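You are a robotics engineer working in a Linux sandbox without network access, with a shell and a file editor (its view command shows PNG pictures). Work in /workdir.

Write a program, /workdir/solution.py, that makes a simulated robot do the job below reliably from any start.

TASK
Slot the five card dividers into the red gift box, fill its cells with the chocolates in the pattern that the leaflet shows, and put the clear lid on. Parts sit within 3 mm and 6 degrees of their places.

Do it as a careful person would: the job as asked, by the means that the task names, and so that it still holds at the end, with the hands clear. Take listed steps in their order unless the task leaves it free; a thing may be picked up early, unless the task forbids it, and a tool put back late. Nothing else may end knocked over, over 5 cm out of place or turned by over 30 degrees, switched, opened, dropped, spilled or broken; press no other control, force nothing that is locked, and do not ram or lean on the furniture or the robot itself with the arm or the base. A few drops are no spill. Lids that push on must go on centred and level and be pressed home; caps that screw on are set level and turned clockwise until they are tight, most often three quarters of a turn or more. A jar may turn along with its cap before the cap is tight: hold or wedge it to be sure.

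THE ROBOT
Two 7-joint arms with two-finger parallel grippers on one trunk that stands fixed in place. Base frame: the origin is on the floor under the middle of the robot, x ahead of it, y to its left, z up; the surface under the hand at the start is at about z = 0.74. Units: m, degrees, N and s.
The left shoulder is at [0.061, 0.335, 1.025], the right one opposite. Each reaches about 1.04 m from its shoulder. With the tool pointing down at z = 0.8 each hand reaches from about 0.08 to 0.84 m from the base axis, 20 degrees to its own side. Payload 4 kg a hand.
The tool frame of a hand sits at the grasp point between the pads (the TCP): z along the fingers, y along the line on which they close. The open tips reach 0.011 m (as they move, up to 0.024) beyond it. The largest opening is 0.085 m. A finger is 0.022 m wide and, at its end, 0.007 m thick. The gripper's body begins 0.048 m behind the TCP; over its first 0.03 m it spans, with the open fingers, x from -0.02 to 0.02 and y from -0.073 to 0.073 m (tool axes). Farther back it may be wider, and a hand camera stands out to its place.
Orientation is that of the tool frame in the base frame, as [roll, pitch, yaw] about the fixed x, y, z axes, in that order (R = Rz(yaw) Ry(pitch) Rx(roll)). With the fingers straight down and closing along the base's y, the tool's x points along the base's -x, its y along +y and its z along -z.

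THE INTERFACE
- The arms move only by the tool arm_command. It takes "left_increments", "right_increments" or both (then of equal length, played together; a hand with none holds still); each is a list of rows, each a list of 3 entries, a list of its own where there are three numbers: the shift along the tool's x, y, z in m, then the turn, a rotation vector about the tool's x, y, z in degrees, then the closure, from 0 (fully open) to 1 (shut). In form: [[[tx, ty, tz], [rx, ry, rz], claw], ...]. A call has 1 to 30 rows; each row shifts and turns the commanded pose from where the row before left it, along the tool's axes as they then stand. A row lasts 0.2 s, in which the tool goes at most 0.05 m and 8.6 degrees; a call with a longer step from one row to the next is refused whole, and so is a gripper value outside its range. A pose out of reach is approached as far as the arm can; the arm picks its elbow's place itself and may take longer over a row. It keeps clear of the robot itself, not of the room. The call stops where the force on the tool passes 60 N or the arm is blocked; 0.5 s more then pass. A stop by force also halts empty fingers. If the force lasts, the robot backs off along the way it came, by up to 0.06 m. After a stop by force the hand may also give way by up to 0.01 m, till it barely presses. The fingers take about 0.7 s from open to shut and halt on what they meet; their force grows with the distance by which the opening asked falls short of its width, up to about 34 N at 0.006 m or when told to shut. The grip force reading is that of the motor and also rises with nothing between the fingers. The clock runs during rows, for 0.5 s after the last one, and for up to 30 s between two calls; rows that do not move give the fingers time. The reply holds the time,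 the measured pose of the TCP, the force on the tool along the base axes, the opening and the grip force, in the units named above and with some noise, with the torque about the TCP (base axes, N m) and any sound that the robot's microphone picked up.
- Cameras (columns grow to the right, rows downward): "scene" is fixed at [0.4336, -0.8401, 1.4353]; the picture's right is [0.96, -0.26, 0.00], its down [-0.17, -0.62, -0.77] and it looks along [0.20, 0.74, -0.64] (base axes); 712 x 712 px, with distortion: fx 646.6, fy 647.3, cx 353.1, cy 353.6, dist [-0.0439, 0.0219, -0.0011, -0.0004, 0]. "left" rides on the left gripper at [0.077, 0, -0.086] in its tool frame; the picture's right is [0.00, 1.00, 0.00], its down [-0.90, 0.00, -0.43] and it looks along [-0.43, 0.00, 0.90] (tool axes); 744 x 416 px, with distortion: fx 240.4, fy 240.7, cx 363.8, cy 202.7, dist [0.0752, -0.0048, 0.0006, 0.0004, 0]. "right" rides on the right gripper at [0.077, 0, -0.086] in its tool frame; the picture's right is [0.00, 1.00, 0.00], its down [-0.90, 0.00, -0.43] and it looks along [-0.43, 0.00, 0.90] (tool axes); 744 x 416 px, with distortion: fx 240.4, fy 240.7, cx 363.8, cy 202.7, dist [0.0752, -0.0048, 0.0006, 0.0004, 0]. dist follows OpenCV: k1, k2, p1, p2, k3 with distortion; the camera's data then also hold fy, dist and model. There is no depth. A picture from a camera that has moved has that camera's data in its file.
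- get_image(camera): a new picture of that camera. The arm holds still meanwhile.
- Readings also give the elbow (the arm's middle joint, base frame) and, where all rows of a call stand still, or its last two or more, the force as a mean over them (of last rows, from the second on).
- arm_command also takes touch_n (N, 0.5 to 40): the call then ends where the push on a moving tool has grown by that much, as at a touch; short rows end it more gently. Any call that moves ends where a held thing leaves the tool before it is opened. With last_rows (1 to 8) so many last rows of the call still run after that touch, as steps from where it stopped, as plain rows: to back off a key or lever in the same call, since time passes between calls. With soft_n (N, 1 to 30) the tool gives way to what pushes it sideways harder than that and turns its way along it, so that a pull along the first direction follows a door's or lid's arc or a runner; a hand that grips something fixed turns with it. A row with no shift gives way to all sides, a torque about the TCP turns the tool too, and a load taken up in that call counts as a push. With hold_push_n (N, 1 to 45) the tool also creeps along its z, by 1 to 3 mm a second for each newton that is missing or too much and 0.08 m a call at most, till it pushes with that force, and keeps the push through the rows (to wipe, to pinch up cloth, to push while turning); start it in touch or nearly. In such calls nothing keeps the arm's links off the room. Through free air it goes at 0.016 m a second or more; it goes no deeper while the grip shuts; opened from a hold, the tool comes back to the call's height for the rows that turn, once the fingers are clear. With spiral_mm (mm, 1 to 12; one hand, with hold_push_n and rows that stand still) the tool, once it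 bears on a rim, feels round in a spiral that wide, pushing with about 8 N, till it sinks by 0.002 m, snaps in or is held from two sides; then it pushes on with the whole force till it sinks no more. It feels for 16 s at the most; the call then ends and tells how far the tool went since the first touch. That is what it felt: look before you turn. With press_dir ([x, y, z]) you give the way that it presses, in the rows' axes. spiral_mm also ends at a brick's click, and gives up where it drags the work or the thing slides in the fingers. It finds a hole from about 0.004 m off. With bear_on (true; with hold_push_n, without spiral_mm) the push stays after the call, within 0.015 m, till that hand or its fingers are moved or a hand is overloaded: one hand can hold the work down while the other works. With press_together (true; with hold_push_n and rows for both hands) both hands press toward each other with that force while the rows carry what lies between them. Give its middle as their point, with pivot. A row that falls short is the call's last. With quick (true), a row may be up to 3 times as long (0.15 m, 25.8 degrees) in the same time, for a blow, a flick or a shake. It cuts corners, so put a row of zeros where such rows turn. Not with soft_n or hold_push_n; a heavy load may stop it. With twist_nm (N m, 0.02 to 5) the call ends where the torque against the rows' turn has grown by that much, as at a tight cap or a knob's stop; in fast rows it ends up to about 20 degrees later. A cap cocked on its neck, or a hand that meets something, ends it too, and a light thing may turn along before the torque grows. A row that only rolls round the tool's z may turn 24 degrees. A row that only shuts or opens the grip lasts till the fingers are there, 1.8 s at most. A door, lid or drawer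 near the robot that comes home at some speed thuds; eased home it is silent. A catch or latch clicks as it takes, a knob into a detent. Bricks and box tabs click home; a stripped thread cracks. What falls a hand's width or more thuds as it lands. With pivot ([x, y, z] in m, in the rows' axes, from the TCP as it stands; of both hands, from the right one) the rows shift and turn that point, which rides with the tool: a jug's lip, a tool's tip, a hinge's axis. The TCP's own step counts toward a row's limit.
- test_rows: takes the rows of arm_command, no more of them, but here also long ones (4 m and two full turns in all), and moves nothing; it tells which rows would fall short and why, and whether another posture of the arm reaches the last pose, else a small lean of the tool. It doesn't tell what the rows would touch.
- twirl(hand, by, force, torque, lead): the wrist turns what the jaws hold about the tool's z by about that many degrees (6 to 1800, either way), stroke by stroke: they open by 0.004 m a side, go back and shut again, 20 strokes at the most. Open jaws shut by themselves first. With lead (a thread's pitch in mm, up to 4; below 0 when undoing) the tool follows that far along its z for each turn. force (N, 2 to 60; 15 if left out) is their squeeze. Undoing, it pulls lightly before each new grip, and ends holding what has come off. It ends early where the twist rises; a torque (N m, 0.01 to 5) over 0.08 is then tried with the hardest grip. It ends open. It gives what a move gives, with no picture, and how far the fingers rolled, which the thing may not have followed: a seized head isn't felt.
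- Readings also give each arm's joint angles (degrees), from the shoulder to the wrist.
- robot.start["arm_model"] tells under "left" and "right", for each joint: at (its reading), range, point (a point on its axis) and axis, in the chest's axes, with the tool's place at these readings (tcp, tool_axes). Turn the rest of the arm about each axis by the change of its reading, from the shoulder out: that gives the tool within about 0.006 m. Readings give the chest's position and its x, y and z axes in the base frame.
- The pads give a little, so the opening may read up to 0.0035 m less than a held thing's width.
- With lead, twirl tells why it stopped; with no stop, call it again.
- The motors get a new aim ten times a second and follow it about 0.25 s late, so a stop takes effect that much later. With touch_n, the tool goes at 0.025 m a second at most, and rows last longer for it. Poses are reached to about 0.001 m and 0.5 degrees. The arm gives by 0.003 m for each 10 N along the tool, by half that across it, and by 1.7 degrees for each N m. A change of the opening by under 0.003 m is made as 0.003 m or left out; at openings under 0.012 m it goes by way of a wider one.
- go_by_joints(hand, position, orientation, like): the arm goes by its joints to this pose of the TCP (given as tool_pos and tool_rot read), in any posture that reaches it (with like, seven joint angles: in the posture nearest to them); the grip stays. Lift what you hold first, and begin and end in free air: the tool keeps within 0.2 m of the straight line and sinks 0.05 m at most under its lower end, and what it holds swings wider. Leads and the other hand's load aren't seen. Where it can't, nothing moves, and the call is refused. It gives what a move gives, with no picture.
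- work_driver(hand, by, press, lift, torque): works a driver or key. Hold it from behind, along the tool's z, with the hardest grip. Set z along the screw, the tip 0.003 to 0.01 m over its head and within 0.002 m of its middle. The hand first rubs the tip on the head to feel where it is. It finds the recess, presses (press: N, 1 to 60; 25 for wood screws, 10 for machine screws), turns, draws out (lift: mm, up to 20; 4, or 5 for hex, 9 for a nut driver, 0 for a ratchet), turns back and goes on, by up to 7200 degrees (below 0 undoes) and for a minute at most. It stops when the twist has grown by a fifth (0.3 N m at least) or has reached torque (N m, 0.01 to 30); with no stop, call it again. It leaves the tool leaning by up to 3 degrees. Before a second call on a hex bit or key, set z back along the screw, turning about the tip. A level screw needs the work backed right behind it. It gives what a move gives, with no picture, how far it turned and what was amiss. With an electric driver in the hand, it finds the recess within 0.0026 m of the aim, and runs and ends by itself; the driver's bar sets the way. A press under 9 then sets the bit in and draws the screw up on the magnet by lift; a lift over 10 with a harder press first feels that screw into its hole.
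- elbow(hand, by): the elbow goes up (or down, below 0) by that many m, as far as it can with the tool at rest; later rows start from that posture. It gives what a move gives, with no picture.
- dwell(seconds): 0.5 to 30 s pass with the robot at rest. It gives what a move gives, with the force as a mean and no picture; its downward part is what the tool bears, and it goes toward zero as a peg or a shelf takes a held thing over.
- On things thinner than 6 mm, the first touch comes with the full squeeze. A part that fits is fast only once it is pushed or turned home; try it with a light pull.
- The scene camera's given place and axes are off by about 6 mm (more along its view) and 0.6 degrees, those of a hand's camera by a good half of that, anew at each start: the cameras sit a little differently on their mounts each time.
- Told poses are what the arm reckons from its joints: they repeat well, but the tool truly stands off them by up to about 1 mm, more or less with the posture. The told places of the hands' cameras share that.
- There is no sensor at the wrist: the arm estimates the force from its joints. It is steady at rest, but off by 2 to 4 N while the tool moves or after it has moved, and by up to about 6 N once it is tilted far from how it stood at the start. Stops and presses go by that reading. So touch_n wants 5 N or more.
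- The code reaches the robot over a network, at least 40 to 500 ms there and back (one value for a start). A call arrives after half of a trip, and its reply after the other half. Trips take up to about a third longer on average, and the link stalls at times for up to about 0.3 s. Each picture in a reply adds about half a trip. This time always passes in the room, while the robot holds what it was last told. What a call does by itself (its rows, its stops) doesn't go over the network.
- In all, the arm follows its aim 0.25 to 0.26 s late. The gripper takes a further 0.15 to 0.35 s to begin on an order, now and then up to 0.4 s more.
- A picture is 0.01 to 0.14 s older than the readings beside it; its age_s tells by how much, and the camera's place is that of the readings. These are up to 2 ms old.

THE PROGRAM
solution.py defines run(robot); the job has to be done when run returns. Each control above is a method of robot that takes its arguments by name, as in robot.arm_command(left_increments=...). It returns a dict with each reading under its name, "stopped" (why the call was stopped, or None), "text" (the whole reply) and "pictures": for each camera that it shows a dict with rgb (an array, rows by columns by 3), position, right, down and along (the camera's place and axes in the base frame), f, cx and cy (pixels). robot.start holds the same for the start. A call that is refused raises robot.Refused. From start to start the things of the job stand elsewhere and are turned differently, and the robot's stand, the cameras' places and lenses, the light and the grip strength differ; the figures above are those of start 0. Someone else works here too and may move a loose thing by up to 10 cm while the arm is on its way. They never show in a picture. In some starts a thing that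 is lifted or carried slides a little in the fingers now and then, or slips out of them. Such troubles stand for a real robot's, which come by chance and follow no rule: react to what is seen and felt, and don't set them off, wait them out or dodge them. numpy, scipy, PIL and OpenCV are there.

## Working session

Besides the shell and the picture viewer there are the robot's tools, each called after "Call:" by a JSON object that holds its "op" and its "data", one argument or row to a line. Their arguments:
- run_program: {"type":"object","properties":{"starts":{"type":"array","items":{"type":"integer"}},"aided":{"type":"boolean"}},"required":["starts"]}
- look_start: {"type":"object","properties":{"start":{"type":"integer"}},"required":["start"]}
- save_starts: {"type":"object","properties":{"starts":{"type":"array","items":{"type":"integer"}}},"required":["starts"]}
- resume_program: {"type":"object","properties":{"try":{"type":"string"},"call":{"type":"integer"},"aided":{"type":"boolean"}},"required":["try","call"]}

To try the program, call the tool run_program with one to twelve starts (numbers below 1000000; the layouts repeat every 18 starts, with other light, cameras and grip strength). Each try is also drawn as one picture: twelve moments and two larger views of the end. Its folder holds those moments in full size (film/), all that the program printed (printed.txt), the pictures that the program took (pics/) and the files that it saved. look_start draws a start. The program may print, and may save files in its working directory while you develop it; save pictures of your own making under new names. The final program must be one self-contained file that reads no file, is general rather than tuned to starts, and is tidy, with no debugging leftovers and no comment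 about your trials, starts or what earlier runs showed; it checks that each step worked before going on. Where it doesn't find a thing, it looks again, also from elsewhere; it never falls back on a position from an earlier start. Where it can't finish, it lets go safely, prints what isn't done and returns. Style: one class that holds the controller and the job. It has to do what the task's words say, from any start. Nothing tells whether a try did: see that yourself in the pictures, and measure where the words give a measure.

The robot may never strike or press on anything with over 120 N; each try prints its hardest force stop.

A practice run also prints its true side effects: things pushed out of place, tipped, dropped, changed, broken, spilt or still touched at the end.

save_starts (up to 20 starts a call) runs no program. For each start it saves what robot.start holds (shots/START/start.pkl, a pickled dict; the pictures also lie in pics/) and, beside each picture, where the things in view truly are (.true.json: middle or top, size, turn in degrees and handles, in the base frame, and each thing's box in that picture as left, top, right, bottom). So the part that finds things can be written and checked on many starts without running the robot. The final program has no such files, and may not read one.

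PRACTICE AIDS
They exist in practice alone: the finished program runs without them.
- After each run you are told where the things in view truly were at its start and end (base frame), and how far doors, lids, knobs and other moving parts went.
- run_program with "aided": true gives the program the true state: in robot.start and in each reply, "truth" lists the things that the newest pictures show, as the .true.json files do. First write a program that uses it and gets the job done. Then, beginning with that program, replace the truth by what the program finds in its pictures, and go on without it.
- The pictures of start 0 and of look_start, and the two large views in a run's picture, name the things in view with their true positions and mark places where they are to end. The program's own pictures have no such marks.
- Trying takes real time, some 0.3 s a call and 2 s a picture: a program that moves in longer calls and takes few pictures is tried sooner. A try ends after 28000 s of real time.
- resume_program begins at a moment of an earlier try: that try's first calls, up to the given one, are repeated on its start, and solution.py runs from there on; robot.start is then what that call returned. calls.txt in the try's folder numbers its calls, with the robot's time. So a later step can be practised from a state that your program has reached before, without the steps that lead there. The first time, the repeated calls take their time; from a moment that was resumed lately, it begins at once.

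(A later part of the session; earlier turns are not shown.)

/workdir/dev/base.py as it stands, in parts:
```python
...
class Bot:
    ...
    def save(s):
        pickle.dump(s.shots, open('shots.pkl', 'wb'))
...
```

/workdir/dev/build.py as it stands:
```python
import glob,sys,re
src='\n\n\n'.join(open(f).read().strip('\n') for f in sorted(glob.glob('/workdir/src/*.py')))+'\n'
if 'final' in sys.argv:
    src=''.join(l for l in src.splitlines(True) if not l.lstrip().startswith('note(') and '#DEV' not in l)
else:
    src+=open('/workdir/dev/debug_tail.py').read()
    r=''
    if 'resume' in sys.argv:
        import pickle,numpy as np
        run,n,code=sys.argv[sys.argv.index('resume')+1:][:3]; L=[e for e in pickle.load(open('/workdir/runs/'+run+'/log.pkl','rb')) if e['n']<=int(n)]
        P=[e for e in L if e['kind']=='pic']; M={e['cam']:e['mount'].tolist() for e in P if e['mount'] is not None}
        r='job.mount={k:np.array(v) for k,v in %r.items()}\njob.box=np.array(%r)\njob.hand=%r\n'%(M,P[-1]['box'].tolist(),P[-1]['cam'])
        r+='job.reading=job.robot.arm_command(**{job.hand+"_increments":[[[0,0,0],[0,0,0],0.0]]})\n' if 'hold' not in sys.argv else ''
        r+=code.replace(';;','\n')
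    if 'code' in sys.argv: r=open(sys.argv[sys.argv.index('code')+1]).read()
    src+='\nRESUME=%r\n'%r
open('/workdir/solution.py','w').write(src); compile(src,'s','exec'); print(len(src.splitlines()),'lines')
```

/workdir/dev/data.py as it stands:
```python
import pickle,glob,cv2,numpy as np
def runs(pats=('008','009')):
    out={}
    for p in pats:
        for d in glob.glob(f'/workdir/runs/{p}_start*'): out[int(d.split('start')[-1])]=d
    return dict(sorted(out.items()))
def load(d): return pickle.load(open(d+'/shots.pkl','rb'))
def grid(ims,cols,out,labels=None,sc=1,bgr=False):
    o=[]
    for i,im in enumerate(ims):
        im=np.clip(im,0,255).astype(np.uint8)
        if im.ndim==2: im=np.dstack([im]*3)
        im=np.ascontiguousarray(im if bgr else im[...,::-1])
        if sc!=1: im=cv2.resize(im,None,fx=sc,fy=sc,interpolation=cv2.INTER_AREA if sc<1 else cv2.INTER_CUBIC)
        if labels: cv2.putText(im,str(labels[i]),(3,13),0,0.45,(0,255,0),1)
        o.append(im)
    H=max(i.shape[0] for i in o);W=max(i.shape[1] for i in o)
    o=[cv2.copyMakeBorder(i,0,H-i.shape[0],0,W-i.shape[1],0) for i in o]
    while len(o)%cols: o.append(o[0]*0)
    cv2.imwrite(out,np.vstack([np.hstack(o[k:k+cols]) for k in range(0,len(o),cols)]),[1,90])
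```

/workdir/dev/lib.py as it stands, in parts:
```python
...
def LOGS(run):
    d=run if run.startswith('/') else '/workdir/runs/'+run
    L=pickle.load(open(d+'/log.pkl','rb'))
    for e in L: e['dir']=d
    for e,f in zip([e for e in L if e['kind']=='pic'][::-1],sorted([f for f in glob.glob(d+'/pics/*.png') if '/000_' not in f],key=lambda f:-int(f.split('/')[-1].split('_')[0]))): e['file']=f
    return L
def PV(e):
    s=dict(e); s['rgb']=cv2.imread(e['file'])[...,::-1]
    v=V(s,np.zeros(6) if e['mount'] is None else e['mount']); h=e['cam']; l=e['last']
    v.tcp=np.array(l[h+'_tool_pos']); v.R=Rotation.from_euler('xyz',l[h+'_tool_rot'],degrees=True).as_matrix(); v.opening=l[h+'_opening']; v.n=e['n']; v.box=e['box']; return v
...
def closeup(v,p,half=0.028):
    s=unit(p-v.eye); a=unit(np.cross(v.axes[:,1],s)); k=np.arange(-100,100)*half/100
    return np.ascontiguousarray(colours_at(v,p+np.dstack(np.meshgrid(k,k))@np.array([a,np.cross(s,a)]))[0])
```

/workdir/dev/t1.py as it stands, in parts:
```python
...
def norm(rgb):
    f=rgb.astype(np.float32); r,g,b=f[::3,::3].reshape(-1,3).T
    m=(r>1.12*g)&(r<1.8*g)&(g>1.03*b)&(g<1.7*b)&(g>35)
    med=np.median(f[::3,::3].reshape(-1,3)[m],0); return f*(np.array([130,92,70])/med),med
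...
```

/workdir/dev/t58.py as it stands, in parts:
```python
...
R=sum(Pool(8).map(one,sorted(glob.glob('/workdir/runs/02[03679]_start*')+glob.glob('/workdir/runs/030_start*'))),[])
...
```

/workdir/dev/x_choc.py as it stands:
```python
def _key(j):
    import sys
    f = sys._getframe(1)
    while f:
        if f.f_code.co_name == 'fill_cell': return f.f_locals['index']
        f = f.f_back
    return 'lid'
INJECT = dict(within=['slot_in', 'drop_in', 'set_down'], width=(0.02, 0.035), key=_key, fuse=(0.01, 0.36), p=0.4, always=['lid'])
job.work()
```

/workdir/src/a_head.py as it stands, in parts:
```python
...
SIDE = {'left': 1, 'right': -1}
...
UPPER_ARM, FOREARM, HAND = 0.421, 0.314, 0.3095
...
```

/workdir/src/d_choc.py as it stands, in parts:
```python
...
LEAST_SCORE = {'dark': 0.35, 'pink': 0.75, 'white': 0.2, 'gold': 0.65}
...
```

View /workdir/v/a.jpg

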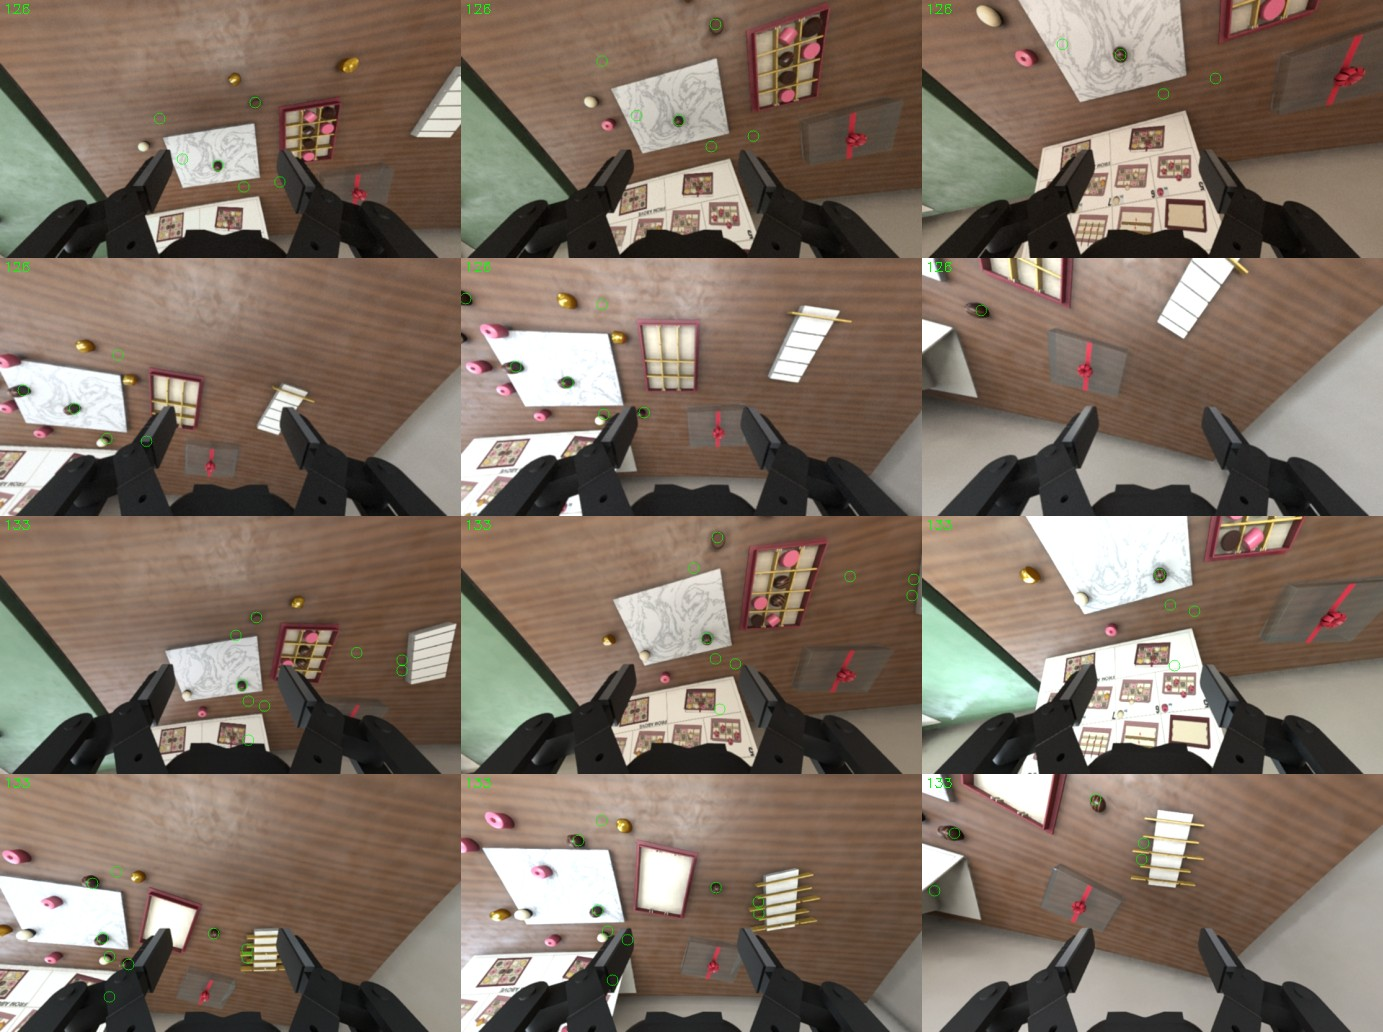

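```bash
cd /workdir; python dev/build.py code dev/x_choc.py
```

```text
1717 lines
```

Call:
{"op": "run_program", "data": {
  "starts": [132,133,134,138,140,141],
  "aided": true
}}

```text
start 132: the program ran to its end; ended at 3602 s after 2432 calls; force stops 0; side effects: none; picture: runs/037_start132/film.png
truly, at the start (base frame, m): red gift box middle [0.448, 0.066, 0.751], turned -178.0 degrees; long card divider middle [0.59, 0.315, 0.756], turned -120.0 degrees; long card divider middle [0.535, 0.347, 0.756], turned -120.0 degrees; short card divider middle [0.48, 0.379, 0.756], turned -120.0 degrees; short card divider middle [0.507, 0.363, 0.756], turned -120.0 degrees; short card divider middle [0.563, 0.331, 0.756], turned -120.0 degrees; dark chocolate middle [0.686, 0.187, 0.752], turned -87.0 degrees; dark chocolate middle [0.759, -0.351, 0.752], turned 132.0 degrees; dark chocolate middle [0.817, -0.174, 0.752], turned 141.0 degrees; dark chocolate middle [0.819, -0.058, 0.752], turned 78.0 degrees; raspberry chocolate middle [0.837, -0.003, 0.751], turned 91.0 degrees; raspberry chocolate middle [0.758, -0.01, 0.751], turned 159.0 degrees; raspberry chocolate middle [0.504, -0.275, 0.751], turned 91.0 degrees; raspberry chocolate middle [0.501, -0.209, 0.751], turned 6.0 degrees; white truffle middle [0.739, 0.093, 0.752], turned -13.0 degrees; white truffle middle [0.706, -0.082, 0.764], turned -141.0 degrees
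truly, at the end (base frame, m): red gift box middle [0.448, 0.067, 0.751], turned -178.0 degrees; long card divider middle [0.447, 0.086, 0.752], turned -178.0 degrees; long card divider middle [0.448, 0.046, 0.752], turned -178.0 degrees; short card divider middle [0.489, 0.068, 0.752], turned -88.0 degrees; short card divider middle [0.407, 0.065, 0.752], turned -88.0 degrees; short card divider middle [0.448, 0.066, 0.752], turned -88.0 degrees; dark chocolate middle [0.386, 0.104, 0.756], turned -58.0 degrees; dark chocolate middle [0.594, -0.114, 0.764], turned 107.0 degrees; dark chocolate middle [0.789, -0.092, 0.752], turned 143.0 degrees; dark chocolate middle [0.427, 0.065, 0.756], turned 59.0 degrees; raspberry chocolate middle [0.837, -0.003, 0.751], turned 91.0 degrees; raspberry chocolate middle [0.758, -0.01, 0.751], turned 159.0 degrees; raspberry chocolate middle [0.504, -0.275, 0.751], turned 91.0 degrees; raspberry chocolate middle [0.501, -0.209, 0.751], turned 6.0 degrees; white truffle middle [0.739, 0.093, 0.752], turned -13.0 degrees; white truffle middle [0.706, -0.082, 0.764], turned -141.0 degrees
FAILED RuntimeError('too many attempts came to nothing')

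start 133: the program ran to its end; ended at 1155 s after 900 calls; force stops 0; side effects: none; picture: runs/037_start133/film.png
truly, at the start (base frame, m): red gift box middle [0.593, 0.019, 0.751], turned 169.0 degrees; long card divider middle [0.706, 0.334, 0.756], turned -77.0 degrees; long card divider middle [0.644, 0.319, 0.756], turned -77.0 degrees; short card divider middle [0.581, 0.305, 0.756], turned -77.0 degrees; short card divider middle [0.613, 0.312, 0.756], turned -77.0 degrees; short card divider middle [0.675, 0.326, 0.756], turned -77.0 degrees; dark chocolate middle [0.765, -0.11, 0.752], turned -2.0 degrees; dark chocolate middle [0.497, -0.161, 0.752], turned -6.0 degrees; dark chocolate middle [0.605, 0.154, 0.752], turned -12.0 degrees; dark chocolate middle [0.664, -0.155, 0.764], turned -179.0 degrees; raspberry chocolate middle [0.464, -0.286, 0.751], turned 114.0 degrees; raspberry chocolate middle [0.561, -0.242, 0.763], turned -83.0 degrees; raspberry chocolate middle [0.76, -0.299, 0.751], turned 166.0 degrees; raspberry chocolate middle [0.511, -0.375, 0.751], turned -58.0 degrees; white truffle middle [0.668, -0.325, 0.764], turned 167.0 degrees; white truffle middle [0.752, -0.163, 0.752], turned 105.0 degrees
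truly, at the end (base frame, m): red gift box middle [0.594, 0.019, 0.751], turned 169.0 degrees; long card divider middle [0.598, 0.039, 0.752], turned -11.0 degrees; long card divider middle [0.589, -0.001, 0.752], turned -11.0 degrees; short card divider middle [0.554, 0.027, 0.752], turned -101.0 degrees; short card divider middle [0.594, 0.02, 0.752], turned -102.0 degrees; short card divider middle [0.633, 0.011, 0.752], turned -103.0 degrees; dark chocolate middle [0.644, -0.031, 0.756], turned 1.0 degrees; dark chocolate middle [0.573, 0.023, 0.756], turned -62.0 degrees; dark chocolate middle [0.542, 0.071, 0.756], turned 19.0 degrees; dark chocolate middle [0.613, 0.016, 0.756], turned -175.0 degrees; raspberry chocolate middle [0.653, 0.009, 0.755], turned 116.0 degrees; raspberry chocolate middle [0.607, -0.023, 0.755], turned -77.0 degrees; raspberry chocolate middle [0.535, 0.032, 0.755], turned 168.0 degrees; raspberry chocolate middle [0.583, 0.063, 0.755], turned -101.0 degrees; white truffle middle [0.622, 0.056, 0.756], turned 166.0 degrees; white truffle middle [0.567, -0.015, 0.756], turned 86.0 degrees

start 134: the program ran to its end; ended at 1167 s after 819 calls; force stops 0; side effects: none; picture: runs/037_start134/film.png
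truly, at the start (base frame, m): red gift box middle [0.596, -0.077, 0.751], turned -86.0 degrees; long card divider middle [0.699, 0.245, 0.756], turned -66.0 degrees; long card divider middle [0.64, 0.219, 0.756], turned -66.0 degrees; short card divider middle [0.582, 0.193, 0.756], turned -66.0 degrees; short card divider middle [0.611, 0.206, 0.756], turned -66.0 degrees; short card divider middle [0.67, 0.232, 0.756], turned -66.0 degrees; dark chocolate middle [0.506, -0.391, 0.757], turned -149.0 degrees; dark chocolate middle [0.736, -0.42, 0.752], turned -72.0 degrees; dark chocolate middle [0.472, -0.124, 0.752], turned 51.0 degrees; dark chocolate middle [0.445, -0.39, 0.752], turned 104.0 degrees; raspberry chocolate middle [0.757, -0.357, 0.751], turned 10.0 degrees; raspberry chocolate middle [0.568, -0.466, 0.751], turned -83.0 degrees; raspberry chocolate middle [0.485, -0.212, 0.751], turned -159.0 degrees; raspberry chocolate middle [0.763, -0.119, 0.751], turned -141.0 degrees; white truffle middle [0.496, -0.442, 0.752], turned -64.0 degrees; white truffle middle [0.676, -0.283, 0.764], turned -37.0 degrees
truly, at the end (base frame, m): red gift box middle [0.597, -0.077, 0.751], turned -85.0 degrees; long card divider middle [0.617, -0.075, 0.752], turned -85.0 degrees; long card divider middle [0.577, -0.079, 0.752], turned -85.0 degrees; short card divider middle [0.594, -0.037, 0.752], turned 7.0 degrees; short card divider middle [0.597, -0.077, 0.752], turned 5.0 degrees; short card divider middle [0.6, -0.117, 0.752], turned 5.0 degrees; dark chocolate middle [0.599, -0.096, 0.756], turned -118.0 degrees; dark chocolate middle [0.632, -0.013, 0.756], turned -89.0 degrees; dark chocolate middle [0.597, -0.057, 0.756], turned 51.0 degrees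; dark chocolate middle [0.562, -0.14, 0.756], turned 100.0 degrees; raspberry chocolate middle [0.636, -0.052, 0.755], turned -24.0 degrees; raspberry chocolate middle [0.592, -0.017, 0.755], turned -121.0 degrees; raspberry chocolate middle [0.558, -0.101, 0.755], turned -158.0 degrees; raspberry chocolate middle [0.602, -0.137, 0.755], turned -148.0 degrees; white truffle middle [0.639, -0.093, 0.756], turned -83.0 degrees; white truffle middle [0.557, -0.06, 0.756], turned -51.0 degrees

start 138: the program ran to its end; ended at 1317 s after 927 calls; force stops 0; side effects: gift lid is still touched; picture: runs/037_start138/film.png
truly, at the start (base frame, m): red gift box middle [0.646, 0.077, 0.751], turned -92.0 degrees; long card divider middle [0.644, 0.278, 0.756], turned -89.0 degrees; long card divider middle [0.58, 0.277, 0.756], turned -89.0 degrees; short card divider middle [0.516, 0.276, 0.756], turned -89.0 degrees; short card divider middle [0.548, 0.277, 0.756], turned -89.0 degrees; short card divider middle [0.612, 0.278, 0.756], turned -89.0 degrees; dark chocolate middle [0.775, -0.076, 0.757], turned -31.0 degrees; dark chocolate middle [0.811, -0.022, 0.752], turned -135.0 degrees; dark chocolate middle [0.668, -0.07, 0.764], turned -109.0 degrees; dark chocolate middle [0.513, 0.104, 0.752], turned -22.0 degrees; raspberry chocolate middle [0.747, -0.257, 0.763], turned -142.0 degrees; raspberry chocolate middle [0.513, -0.022, 0.751], turned -40.0 degrees; raspberry chocolate middle [0.674, -0.323, 0.751], turned -33.0 degrees; raspberry chocolate middle [0.756, -0.344, 0.751], turned -104.0 degrees; white truffle middle [0.588, -0.243, 0.764], turned -116.0 degrees; white truffle middle [0.577, -0.16, 0.764], turned 162.0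 degrees
truly, at the end (base frame, m): red gift box middle [0.645, 0.079, 0.751], turned -92.0 degrees; long card divider middle [0.665, 0.078, 0.752], turned -92.0 degrees; long card divider middle [0.625, 0.08, 0.752], turned -92.0 degrees; short card divider middle [0.644, 0.039, 0.752], turned -3.0 degrees; short card divider middle [0.647, 0.12, 0.752], turned -2.0 degrees; short card divider middle [0.645, 0.079, 0.752], turned -2.0 degrees; dark chocolate middle [0.646, 0.097, 0.756], turned -63.0 degrees; dark chocolate middle [0.604, 0.02, 0.756], turned -131.0 degrees; dark chocolate middle [0.643, 0.058, 0.756], turned -106.0 degrees; dark chocolate middle [0.911, 0.497, 0.754], turned -2.0 degrees; raspberry chocolate middle [0.648, 0.138, 0.755], turned -141.0 degrees; raspberry chocolate middle [0.605, 0.061, 0.755], turned -28.0 degrees; raspberry chocolate middle [0.643, 0.019, 0.755], turned -67.0 degrees; raspberry chocolate middle [0.824, -0.292, 0.751], turned -92.0 degrees; white truffle middle [0.588, -0.243, 0.764], turned -116.0 degrees; white truffle middle [0.577, -0.16, 0.764], turned 162.0 degrees
FAILED RuntimeError('the arm met something on its way')

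start 140: the program ran to its end; ended at 1246 s after 722 calls; force stops 0; side effects: gift lid is still touched; picture: runs/037_start140/film.png
truly, at the start (base frame, m): red gift box middle [0.435, 0.194, 0.751], turned 109.0 degrees; long card divider middle [0.732, 0.301, 0.756], turned -74.0 degrees; long card divider middle [0.671, 0.284, 0.756], turned -74.0 degrees; short card divider middle [0.609, 0.266, 0.756], turned -74.0 degrees; short card divider middle [0.64, 0.275, 0.756], turned -74.0 degrees; short card divider middle [0.702, 0.292, 0.756], turned -74.0 degrees; dark chocolate middle [0.488, -0.195, 0.752], turned -128.0 degrees; dark chocolate middle [0.729, -0.191, 0.752], turned 91.0 degrees; dark chocolate middle [0.505, -0.026, 0.752], turned -37.0 degrees; dark chocolate middle [0.563, -0.376, 0.752], turned 7.0 degrees; raspberry chocolate middle [0.572, -0.018, 0.751], turned -56.0 degrees; raspberry chocolate middle [0.734, -0.359, 0.751], turned -123.0 degrees; raspberry chocolate middle [0.73, -0.093, 0.751], turned 177.0 degrees; raspberry chocolate middle [0.474, -0.321, 0.751], turned -115.0 degrees; white truffle middle [0.781, -0.31, 0.754], turned -118.0 degrees; white truffle middle [0.565, -0.262, 0.764], turned 109.0 degrees
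truly, at the end (base frame, m): red gift box middle [0.406, 0.172, 0.751], turned 98.0 degrees; long card divider middle [0.425, 0.175, 0.752], turned -82.0 degrees; long card divider middle [0.386, 0.169, 0.752], turned -82.0 degrees; short card divider middle [0.405, 0.172, 0.752], turned -171.0 degrees; short card divider middle [0.4, 0.213, 0.752], turned -171.0 degrees; short card divider middle [0.411, 0.132, 0.752], turned -171.0 degrees; dark chocolate middle [0.378, 0.109, 0.756], turned -138.0 degrees; dark chocolate middle [0.43, 0.241, 0.756], turned 53.0 degrees; dark chocolate middle [0.411, 0.154, 0.756], turned -45.0 degrees; dark chocolate middle [0.405, 0.194, 0.756], turned -13.0 degrees; raspberry chocolate middle [0.371, 0.148, 0.755], turned -65.0 degrees; raspberry chocolate middle [0.399, 0.233, 0.755], turned -87.0 degrees; raspberry chocolate middle [0.417, 0.115, 0.755], turned 169.0 degrees; raspberry chocolate middle [0.442, -0.155, 0.751], turned -116.0 degrees; white truffle middle [0.55, 0.043, 0.752], turned -171.0 degrees; white truffle middle [0.565, -0.262, 0.764], turned 109.0 degrees
FAILED RuntimeError('the arm met something on its way')

start 141: the program ran to its end; ended at 1332 s after 925 calls; force stops 1, the hardest at 60 N; side effects: gift lid is still touched; picture: runs/037_start141/film.png
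truly, at the start (base frame, m): red gift box middle [0.485, 0.173, 0.751], turned -1.0 degrees; long card divider middle [0.633, 0.414, 0.756], turned -59.0 degrees; long card divider middle [0.579, 0.381, 0.756], turned -59.0 degrees; short card divider middle [0.524, 0.348, 0.756], turned -59.0 degrees; short card divider middle [0.551, 0.365, 0.756], turned -59.0 degrees; short card divider middle [0.606, 0.398, 0.756], turned -59.0 degrees; dark chocolate middle [0.76, -0.105, 0.752], turned -37.0 degrees; dark chocolate middle [0.475, -0.022, 0.752], turned 177.0 degrees; dark chocolate middle [0.556, -0.012, 0.752], turned -58.0 degrees; dark chocolate middle [0.502, -0.101, 0.752], turned -175.0 degrees; raspberry chocolate middle [0.648, -0.01, 0.751], turned -14.0 degrees; raspberry chocolate middle [0.49, -0.143, 0.751], turned -171.0 degrees; raspberry chocolate middle [0.501, -0.329, 0.751], turned -22.0 degrees; raspberry chocolate middle [0.463, -0.212, 0.751], turned 136.0 degrees; white truffle middle [0.694, -0.098, 0.764], turned -23.0 degrees; white truffle middle [0.693, -0.295, 0.764], turned -139.0 degrees
truly, at the end (base frame, m): red gift box middle [0.485, 0.174, 0.751], turned -1.0 degrees; long card divider middle [0.484, 0.154, 0.752], turned -2.0 degrees; long card divider middle [0.485, 0.194, 0.752], turned -2.0 degrees; short card divider middle [0.525, 0.173, 0.752], turned -91.0 degrees; short card divider middle [0.485, 0.174, 0.752], turned -92.0 degrees; short card divider middle [0.444, 0.175, 0.752], turned -91.0 degrees; dark chocolate middle [0.544, 0.134, 0.756], turned -62.0 degrees; dark chocolate middle [0.427, 0.217, 0.756], turned 149.0 degrees; dark chocolate middle [0.505, 0.172, 0.756], turned -58.0 degrees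; dark chocolate middle [0.465, 0.173, 0.756], turned 148.0 degrees; raspberry chocolate middle [0.425, 0.176, 0.755], turned -3.0 degrees; raspberry chocolate middle [0.465, 0.214, 0.755], turned -121.0 degrees; raspberry chocolate middle [0.548, 0.175, 0.755], turned -3.0 degrees; raspberry chocolate middle [0.468, -0.152, 0.751], turned 136.0 degrees; white truffle middle [0.694, -0.098, 0.764], turned -23.0 degrees; white truffle middle [0.693, -0.295, 0.764], turned -139.0 degrees
FAILED RuntimeError('the arm met something on its way')
```

```bash
cd /workdir/dev; LIM=1500 python rep3.py 037; for s in 138 140 141; do echo == $s; grep -v "^ " ../runs/037_start$s/notes.txt | tail -9 | cut -c1-220; grep -A14 FAILED ../runs/037_start$s/notes.txt | grep "in [a-z_]*$" | awk '{printf "%s ",$NF}'; echo; done
```

```text
== 037_start132

70 SLIP[36,75,100] stage exd(1.0,no) 
288 DROP[89,-107,100] 296:c6d=- exd(-0.5,ok) exd(-0.7,ok) exd(-0.5,no) exd(-0.4,ok) exd(-0.7,ok) exd(-0.7,ok) exd(-0.5,ok) exd(-0.7,ok) exd(-0.7,ok) 423:c6d=- exd(-0.7,ok) exd(-0.8,ok) exd(-0.7,ok) exd(-0.7,ok) exd(-0.4,ok) exd(-0.7,ok) exd(-0.7,ok) exd(-0.7,ok) 552:c6d=- exd(-0.4,ok) exd(-0.7,ok) exd(-0.4,ok) exd(-0.4,ok) exd(-0.3,ok) exd(-0.7,ok) exd(-0.6,ok) exd(-0.7,ok) 674:c6d=- exd(-0.7,ok) exd(-0.4,ok) exd(-0.7,ok) exd(-0.4,ok) exd(-0.7,ok) exd(-0.8,ok) exd(-0.7,ok) exd(-0.7,ok) 789:c6d=- exd(-0.8,ok) exd(-0.7,ok) exd(-0.7,ok) exd(-0.7,ok) exd(-0.3,ok) exd(-0.7,ok) exd(-0.7,ok) exd(-0.7,ok) 907:c6d=- exd(-0.3,ok) exd(-0.7,ok) exd(-0.7,ok) exd(-0.7,ok) exd(-0.8,ok) exd(-0.3,ok) exd(-0.7,ok) exd(-0.4,ok) 1029:c6d=- exd(-0.7,ok) exd(-0.7,ok) exd(-0.5,ok) exd(-0.4,ok) exd(-0.6,ok) exd(-0.3,ok) exd(-0.5,ok) exd(-0.6,ok) 1153:c6d=- exd(-0.7,ok) exd(-0.3,ok) exd(-0.7,ok) exd(-0.7,ok) exd(-0.3,ok) exd(-0.7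,ok) exd(-0.7,ok) exd(-0.3,ok) 1278:c6d=- exd(-0.7,ok) exd(-0.7,ok) exd(-0.4,ok) exd(-0.7,ok) exd(-0.4,ok) exd(-0.7,ok) exd(-0.4,ok) exd(-0.7,ok) 1406:c6d=- exd(-0.4,ok) exd(-0.7,ok) exd(-0.7,ok) exd(-0.7,ok) exd(-0.8,ok) exd(-0.8,ok) exd(-0.7,ok) exd(-0.4,ok) 1525:c6d=- exd(-0.7,ok) exd(-0.3,ok) exd(-0.4,ok) exd(-0.7,ok) exd(-0.7,ok) exd(-0.4,ok) exd(-0.7,ok) exd(-0.4,ok) exd(-0.5,ok) exd(-0.4,ok) exd(-0.7,ok) exd(-0.4,ok) exd(-0.7,ok) ex ...  exd(-0.3,ok) exd(-0.7,ok) exd(-0.7,ok) 
2432 FAILED RuntimeError: too many attempts came to nothing
== 037_start133

167 DROP[-26,85,99] 176:c0d=- 
226 DROP[-10,-32,100] 233:c5d=- exd(-0.9,no) exd(-1.0,no) exd(-0.9,no) exd(-0.9,no) exd(-0.5,no) exd(-0.9,no) exd(-0.4,no) exd(-0.8,no) exd(-0.5,no) exd(-0.9,no) exd(-0.3,no) exd(-0.8,no) 
547 DROP[37,161,100] 555:c7p=- exp(-0.2,ok) exp(-1.0,ok) exp(0.0,ok) exp(0.1,no) exp(0.0,no) exp(0.9,ok) touch20 G44 exp(0.8,ok) exp(0.3,no) exp(0.0,no) exp(0.1,no) exp(0.0,no) exp(0.0,no) exp(0.9,ok) exp(0.0,no) exp(0.0,no) exp(0.0,no) exp(0.7,ok) exp(0.2,no) exp(0.0,ok) stage 768:c10p=p2 ly31 ly31 
888 DROP[-112,-101,101] lid[1,1,0,0,3]
== 037_start134
206:c5d=d7 217:c5d=d4 
273 DROP[59,-39,100] 281:c11d=- exd(-0.8,no) exd(-0.8,no) exd(-0.8,no) exd(-0.8,no) exd(0.0,no) exd(-1.0,no) exd(-0.9,no) exd(-0.9,no) exd(-0.4,no) exd(-1.0,no) NOTFOUND 
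410 DROP[-78,-68,101] 417:c8g=- exg(1.0,no) 546:c10p=d~5 stage 564:c10p=- exp(0.0,no) 
654 DROP[-94,-2,99] 662:c9w=- 704:c11d=- exd(-0.2,ok) stage touch4 ly31 ly31 
807 DROP[54,-107,100] lid[-1,1,0,0,2]
== 037_start138
== 138
924 stage [0.5, 0.2, 0.8, 220.0, -60.4] 12.0 0.6453456
925 TEXT left hand out of reach, approached as far as the arm can: row 1 (row 1: the arm would meet the robot's body; short by 0.028 m and 7.0 degrees)
926 TEXT left hand out of reach, approached as far as the arm can: row 1 (row 1: the arm would meet the robot's body; short by 0.03 m and 7.0 degrees)
927 STOPPED stopped in row 1 (left hand): the arm was blocked (arm near the robot's body); the commanded pose is now the measured one
927 TEXT left hand out of reach, approached as far as the arm can: row 1 (row 1: the arm would meet the robot's body; short by 0.028 m and 6.0 degrees)
927 FAILED Traceback (most recent call last):
RuntimeError: the arm met something on its way

927 END t=1317 cpu=142
run work fill_box fill_cell bring 
== 140
708 gripped 31.2 [0.2, -0.0, 19.7]
712 stage [0.6, 0.2, 0.8, 80.0, -53.1] 271.0 1.0
716 stage [0.6, 0.1, 0.8, 160.0, -53.1] 218.13184 0.76331705
720 stage [0.6, 0.1, 0.8, 140.0, -53.1] 194.08105 0.67848116
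722 STOPPED stopped in row 7 (left hand): the arm was blocked (upper arm on something outside); the commanded pose is now the measured one
722 FAILED Traceback (most recent call last):
RuntimeError: the arm met something on its way

722 END t=1246 cpu=124
run work fill_box fill_cell bring 
== 141
903 examine pink [0.469, 0.237, 0.757] [463.4, 212.6, 759.1] [0.323, 0.138, 0.936] 0.969
911 examine pink [0.798, 0.239, 0.757] [815.9, 250.2, 778.0] [0.0, 0.0, 1.0] 1.2
911 grip 40.5 [0.8, 0.3, 0.8, 120.0, -15.0] None
916 gripped 31.7 [-0.1, 0.0, 20.1]
925 STOPPED stopped in row 1 (left hand): the force on the tool passed its limit at 60 N (the readings are from after the stop); the commanded pose is now the measured one
925 FAILED Traceback (most recent call last):
RuntimeError: the arm met something on its way

925 END t=1332 cpu=166
run work fill_box fill_cell bring Traceback (most recent call last):
  File "/workdir/dev/rep3.py", line 17, in <module>
    c='-' if a[3] is None else a[3][0][0]+('' if a[3][1] else '~')+('%.0f'%np.linalg.norm(a[4]) if np.linalg.norm(a[4])>2.4 else '')
                               ~~~~~~~^^^
TypeError: 'NoneType' object is not subscriptable
```

```bash
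cd /workdir/dev; sed -i "s/a\[3\]\[0\]\[0\]+/str(a[3][0])[0]+/" rep3.py; LIM=900 python rep3.py 037_start138 037_start140 037_start141; cat > t79.py <<'E'
from lib import *
rows=[]
for run in sorted(sum([glob.glob('/workdir/runs/%03d*'%r) for r in range(28,38)],[])):
    try: L=LOGS(run)
    except Exception: continue
    last={}
    for e in L:
        if e['kind']!='arm': continue
        r=e['reading']
        for h in SIDE:
            p=np.array(r[h+'_tool_pos']); 
            if h in last and np.linalg.norm(p-last[h])<0.003: continue
            last[h]=p; R=Rotation.from_euler('xyz',r[h+'_tool_rot'],degrees=True).as_matrix(); w=p-HAND*R[:,2]
            rows.append((SIDE[h],*w,*r[h+'_elbow'],np.degrees(np.arccos(-R[2,2])),'blocked' in (r['stopped'] or ''),int(run[14:17]),int(run.split('start')[1]),e['n']))
A=np.array(rows,float); np.save('/tmp/elb.npy',A)
print('blocked'); print(np.round(A[A[:,8]>0],2))
Lh=A[A[:,0]>0]; print('left elbow y pct',np.percentile(Lh[:,5],[50,90,99,99.9,100]).round(3))
print(np.round(Lh[np.argsort(-Lh[:,5])[:60:4]],2))
T=A[(A[:,7]>38)&(A[:,7]<70)]
for s in (1,-1):
    t=T[T[:,0]==s]; print(s,len(t),'wrist x',np.percentile(t[:,1],[0,5,50,95,100]).round(2),'y',np.percentile(t[:,2],[0,5,50,95,100]).round(2),'elbow y',np.percentile(t[:,5],[0,5,50,95,100]).round(2),'elbow z',np.percentile(t[:,6],[0,5,50]).round(2))
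E
python t79.py
```

```text
== 037_start138
157:c0d=N~ 168:c0d=- exd(-0.3,no) 
242 DROP[-20,0,100] 253:c5d=- exd(-0.4,no) exd(-1.0,ok) 
311 DROP[8,216,99] exd(-0.4,no) exd(-1.0,no) exd(-0.9,no) exd(0.0,ok) stage 
408 DROP[32,224,101] exd(-0.9,no) exd(-1.0,no) exd(-0.9,no) exd(-1.0,no) exd(-1.0,no) exd(-0.9,no) exd(-0.3,no) exd(-0.4,no) NOTFOUND 
656 DROP[-288,-97,99] 667:c10p=- exp(0.1,no) exp(0.0,ok) exp(-0.5,ok) exp(-0.9,no) exp(0.0,no) exp(0.3,no) exp(-0.3,no) exp(0.9,ok) touch18 G44 exp(0.8,ok) exp(0.1,no) exp(0.3,no) exp(-0.2,no) exp(0.4,no) exp(0.9,ok) exp(0.7,ok) G30 stage stage stage stage stage stage stage stage stage stage stage stage stage stage 
831 stopped in row 1 (left hand): the arm was blocked (arm near the robot's body); the commanded pose is now the m[18,152,84] stage stage stage stage stage stage stage stage stag ... e commanded pose is now the m[-4,147,100] 
927 FAILED RuntimeError: the arm met something on its way
== 037_start140

23 SLIP[2,-70,100] 
203 DROP[-494,61,100] 210:c0d=- 
247 DROP[-180,-55,99] 255:c5d=- exd(-1.0,no) exd(-0.9,ok) stage exd(-0.9,no) exd(-0.1,no) exd(-1.0,no) exd(-1.0,no) exd(-1.0,no) exd(-1.0,no) exd(0.0,no) exd(0.0,ok) stage stage 
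407 DROP[-98,-14,107] exd(-0.4,no) exd(-0.5,no) exd(-0.7,no) exd(-1.0,no) exd(0.0,no) 
601 DROP[-285,80,100] 608:c7p=- exp(-0.1,no) exp(1.0,ok) exp(0.1,no) exp(0.9,ok) touch19 G44 exp(0.8,ok) exp(-0.1,no) exp(-0.2,no) exp(0.6,ok) G31 stage stage stage 
722 stopped in row 7 (left hand): the arm was blocked (upper arm on something outside); the commanded pose is now [52,-105,99] 
722 FAILED RuntimeError: the arm met something on its way
== 037_start141

161 DROP[-61,40,73] 
236 DROP[115,-98,100] 244:c11d=- exd(-0.8,no) exd(-0.1,ok) exd(-0.6,ok) exd(-0.8,ok) exd(-0.7,ok) exd(-0.7,ok) exd(-0.7,no) exd(-0.5,ok) exd(-0.8,no) exd(-0.6,no) exd(-0.8,no) exd(-0.6,no) exd(0.0,no) exd(-0.9,no) exd(-1.0,no) exd(-0.9,no) 
469 DROP[115,-27,100] 476:c3g=- exg(0.9,no) exg(0.9,no) exg(1.0,no) exg(1.0,no) exg(0.0,no) exg(1.0,no) exg(0.9,no) exg(1.0,no) exg(1.0,no) exg(0.0,no) exg(1.0,no) exg(1.0,no) 
629 DROP[-19,40,101] 637:c1p=p~5 650:c1p=p~6 stage 673:c1p=- exp(0.0,ok) stage stage stage exp(0.0,no) exp(0.9,ok) exp(0.4,no) exp(0.2,no) exp(0.9,ok) touch13 G44 exp(0.7,ok) exp(1.0,ok) exp(-0.3,no) exp(0.1,no) exp(0.1,no) exp(-0.2,no) exp(-0.2,no) exp(0.9,ok) G32 
925 stopped in row 1 (left hand): the force on the tool passed its limit at 60 N (the readings are from after the [21,-37,81] 
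925 FAILED RuntimeError: the arm met something on its way
blocked
[[  1.     0.47   0.47   0.93   0.28   0.69   1.06  89.43   1.    29.    79.    96.  ]
 [  1.     0.47   0.45   0.93   0.29   0.69   1.04  89.1    1.    29.    79.    97.  ]
 [  1.     0.47   0.3    0.97   0.39   0.59   1.06  82.3    1.    29.    80.   132.  ]
 [  1.     0.46   0.43   0.93   0.36   0.58   1.18  89.9    1.    29.    80.   142.  ]
 [  1.     0.47   0.42   0.94   0.36   0.57   1.19  88.8    1.    29.    80.   143.  ]
 [  1.     0.47   0.41   0.95   0.36   0.57   1.19  88.02   1.    29.    80.   144.  ]
 [  1.     0.47   0.4    0.96   0.36   0.57   1.19  86.81   1.    29.    80.   145.  ]
 [  1.     0.46   0.39   0.97   0.36   0.57   1.2   85.75   1.    29.    80.   146.  ]
 [  1.     0.47   0.3    0.94   0.39   0.59   1.04  87.7    1.    29.    80.   358.  ]
 [  1.     0.47   0.31   0.94   0.39   0.59   1.05  88.3    1.    29.    80.   366.  ]
 [  1.     0.47   0.31   0.93   0.39   0.59   1.04  90.7    1.    29.    80.   456.  ]
 [  1.     0.54   0.36   0.91   0.33   0.58   0.82  88.47   1.    31.   104.   521.  ]
 [  1.     0.54   0.36   0.92   0.33   0.57   0.82  85.88   1.    31.   104.   645.  ]
 [  1.     0.57   0.37   0.91   0.34   0.56   0.81  85.7    1.    31.   104.   696.  ]
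 [ -1.     0.54   0.04   1.22   0.32  -0.16   1.31   0.5    1.    31.   104.   699.  ]
 [  1.     0.52   0.35   0.89   0.32   0.59   0.82  85.67   1.    31.    77.   430.  ]
 [  1.     0.52   0.35   0.89   0.32   0.59   0.82  85.2    1.    31.    77.   481.  ]
 [  1.     0.34   0.35   1.29   0.19   0.63   1.29   1.14   1.    31.    77.   695.  ]
 [  1.     0.67   0.59   1.16   0.42   0.42   1.23   3.98   1.    34.   134.   296.  ]
 [  1.     0.37   0.48   1.03   0.21   0.68   1.21  52.7    1.    37.   140.   722.  ]]
left elbow y pct [0.255 0.393 0.503 0.598 0.686]
[[   1.      0.47    0.45    0.93    0.29    0.69    1.04   89.1     1.     29.     79.     97.  ]
 [   1.      0.47    0.49    0.93    0.3     0.66    1.12   89.9     0.     29.     75.     75.  ]
 [   1.      0.47    0.49    0.93    0.33    0.6     1.19   89.7     0.     29.     77.     59.  ]
 [   1.      0.47    0.3     0.94    0.39    0.59    1.04   87.7     1.     29.     80.    358.  ]
 [   1.      0.61    0.4     1.09    0.36    0.58    1.16    0.1     0.     31.    105.    198.  ]
 [   1.      0.61    0.4     1.12    0.36    0.58    1.18    0.1     0.     31.    105.    197.  ]
 [   1.      0.64    0.48    1.02    0.38    0.58    1.15   52.6     0.     37.    140.    713.  ]
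 [   1.      0.54    0.36    0.91    0.33    0.58    0.82   88.47    1.     31.    104.    521.  ]
 [   1.      0.47    0.4     0.96    0.36    0.57    1.19   86.81    1.     29.     80.    145.  ]
 [   1.      0.47    0.41    0.95    0.36    0.57    1.19   88.02    1.     29.     80.    144.  ]
 [   1.      0.46    0.31    0.93    0.4     0.57    1.09   90.      0.     29.     80.    133.  ]
 [   1.      0.28    0.44    1.33   -0.01    0.56    1.37    0.28    0.     34.    132.   4080.  ]
 [   1.      0.47    0.49    0.93    0.36    0.55    1.22   89.9     0.     29.     78.    119.  ]
 [   1.      0.6     0.38    0.89    0.35    0.55    0.81   90.47    0.     31.     77.    644.  ]
 [   1.      0.5     0.3     1.15    0.34    0.54    1.26    0.32    0.     31.    105.    264.  ]]
1 76 wrist x [0.1  0.17 0.32 0.74 0.74] y [-0.04  0.    0.33  0.56  0.61] elbow y [-0.08 -0.07  0.28  0.52  0.68] elbow z [0.97 1.03 1.15]
-1 1453 wrist x [0.03 0.07 0.25 0.67 0.77] y [-0.84 -0.54 -0.01  0.25  0.38] elbow y [-0.75 -0.63 -0.02  0.05  0.09] elbow z [0.89 0.98 1.21]/workdir/dev/t79.py:14: RuntimeWarning: invalid value encountered in arccos
  rows.append((SIDE[h],*w,*r[h+'_elbow'],np.degrees(np.arccos(-R[2,2])),'blocked' in (r['stopped'] or ''),int(run[14:17]),int(run.split('start')[1]),e['n']))
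```

```bash
cd /workdir/dev; sed -n '/^28[0-9] /,/^42[0-9] /p' ../runs/037_start132/notes.txt | head -16 | cut -c1-170; cat > t80.py <<'E'
from lib import *
ims=[];lab=[]
for run,lo,hi,mx in (('037_start132',296,330,2),('037_start133',555,760,14)):
    P=[];k=0
    for e in LOGS(run):
        if e['kind']=='pic': P.append(e)
        if e['kind']=='note' and e['args'][0]=='examine' and lo<e['n']<hi and e['args'][5]>LEAST_SCORE[e['args'][1]] and k<mx:
            k+=1; a=e['args']
            for p in P[-3:]: ims.append(closeup(PV(p),a[3]/1e3,0.05)); lab.append('%d z%d s%.2f'%(e['n'],a[3][2]-740,a[5]))
grid(ims,9,'/workdir/v/a.jpg',lab,0.8)
E
python t80.py
```

```text
286 gripped 26.8 [-0.2, 0.0, 21.0]
288 STOPPED INJECTED: the held thing left the tool
296 rim 0.042458773 True True
296 cell 6 dark None None
304 examine dark [0.296, -0.55, 0.757] [296.9, -575.6, 748.0] [-0.0, -0.842, -0.539] 0.521
304 grip 17.9 [0.3, -0.6, 0.8, -290.0, 20.0] -62.0
309 gripped 22.0 [-0.8, -0.0, 20.9]
318 examine dark [0.297, -0.576, 0.748] [301.1, -586.0, 759.1] [0.5, -0.5, -0.707] 0.492
318 grip 20.4 [0.3, -0.6, 0.8, -235.0, 30.0] -62.0
323 gripped 22.4 [0.0, -0.0, 21.2]
332 examine dark [0.301, -0.586, 0.759] [323.3, -577.1, 748.1] [-0.0, -0.838, -0.545] 0.331
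338 examine dark [0.697, -0.551, 0.757] [686.4, -579.8, 753.7] [-0.711, 0.594, -0.377] 0.521
338 grip 16.2 [0.7, -0.6, 0.8, -239.9, -60.0] 30.0
343 gripped 22.0 [-0.3, 0.0, 21.2]
352 examine dark [0.686, -0.58, 0.754] [687.2, -583.0, 752.0] [0.666, 0.224, -0.711] 0.488
352 grip 36.6 [0.7, -0.6, 0.8, -281.4, -60.0] 30.0
```

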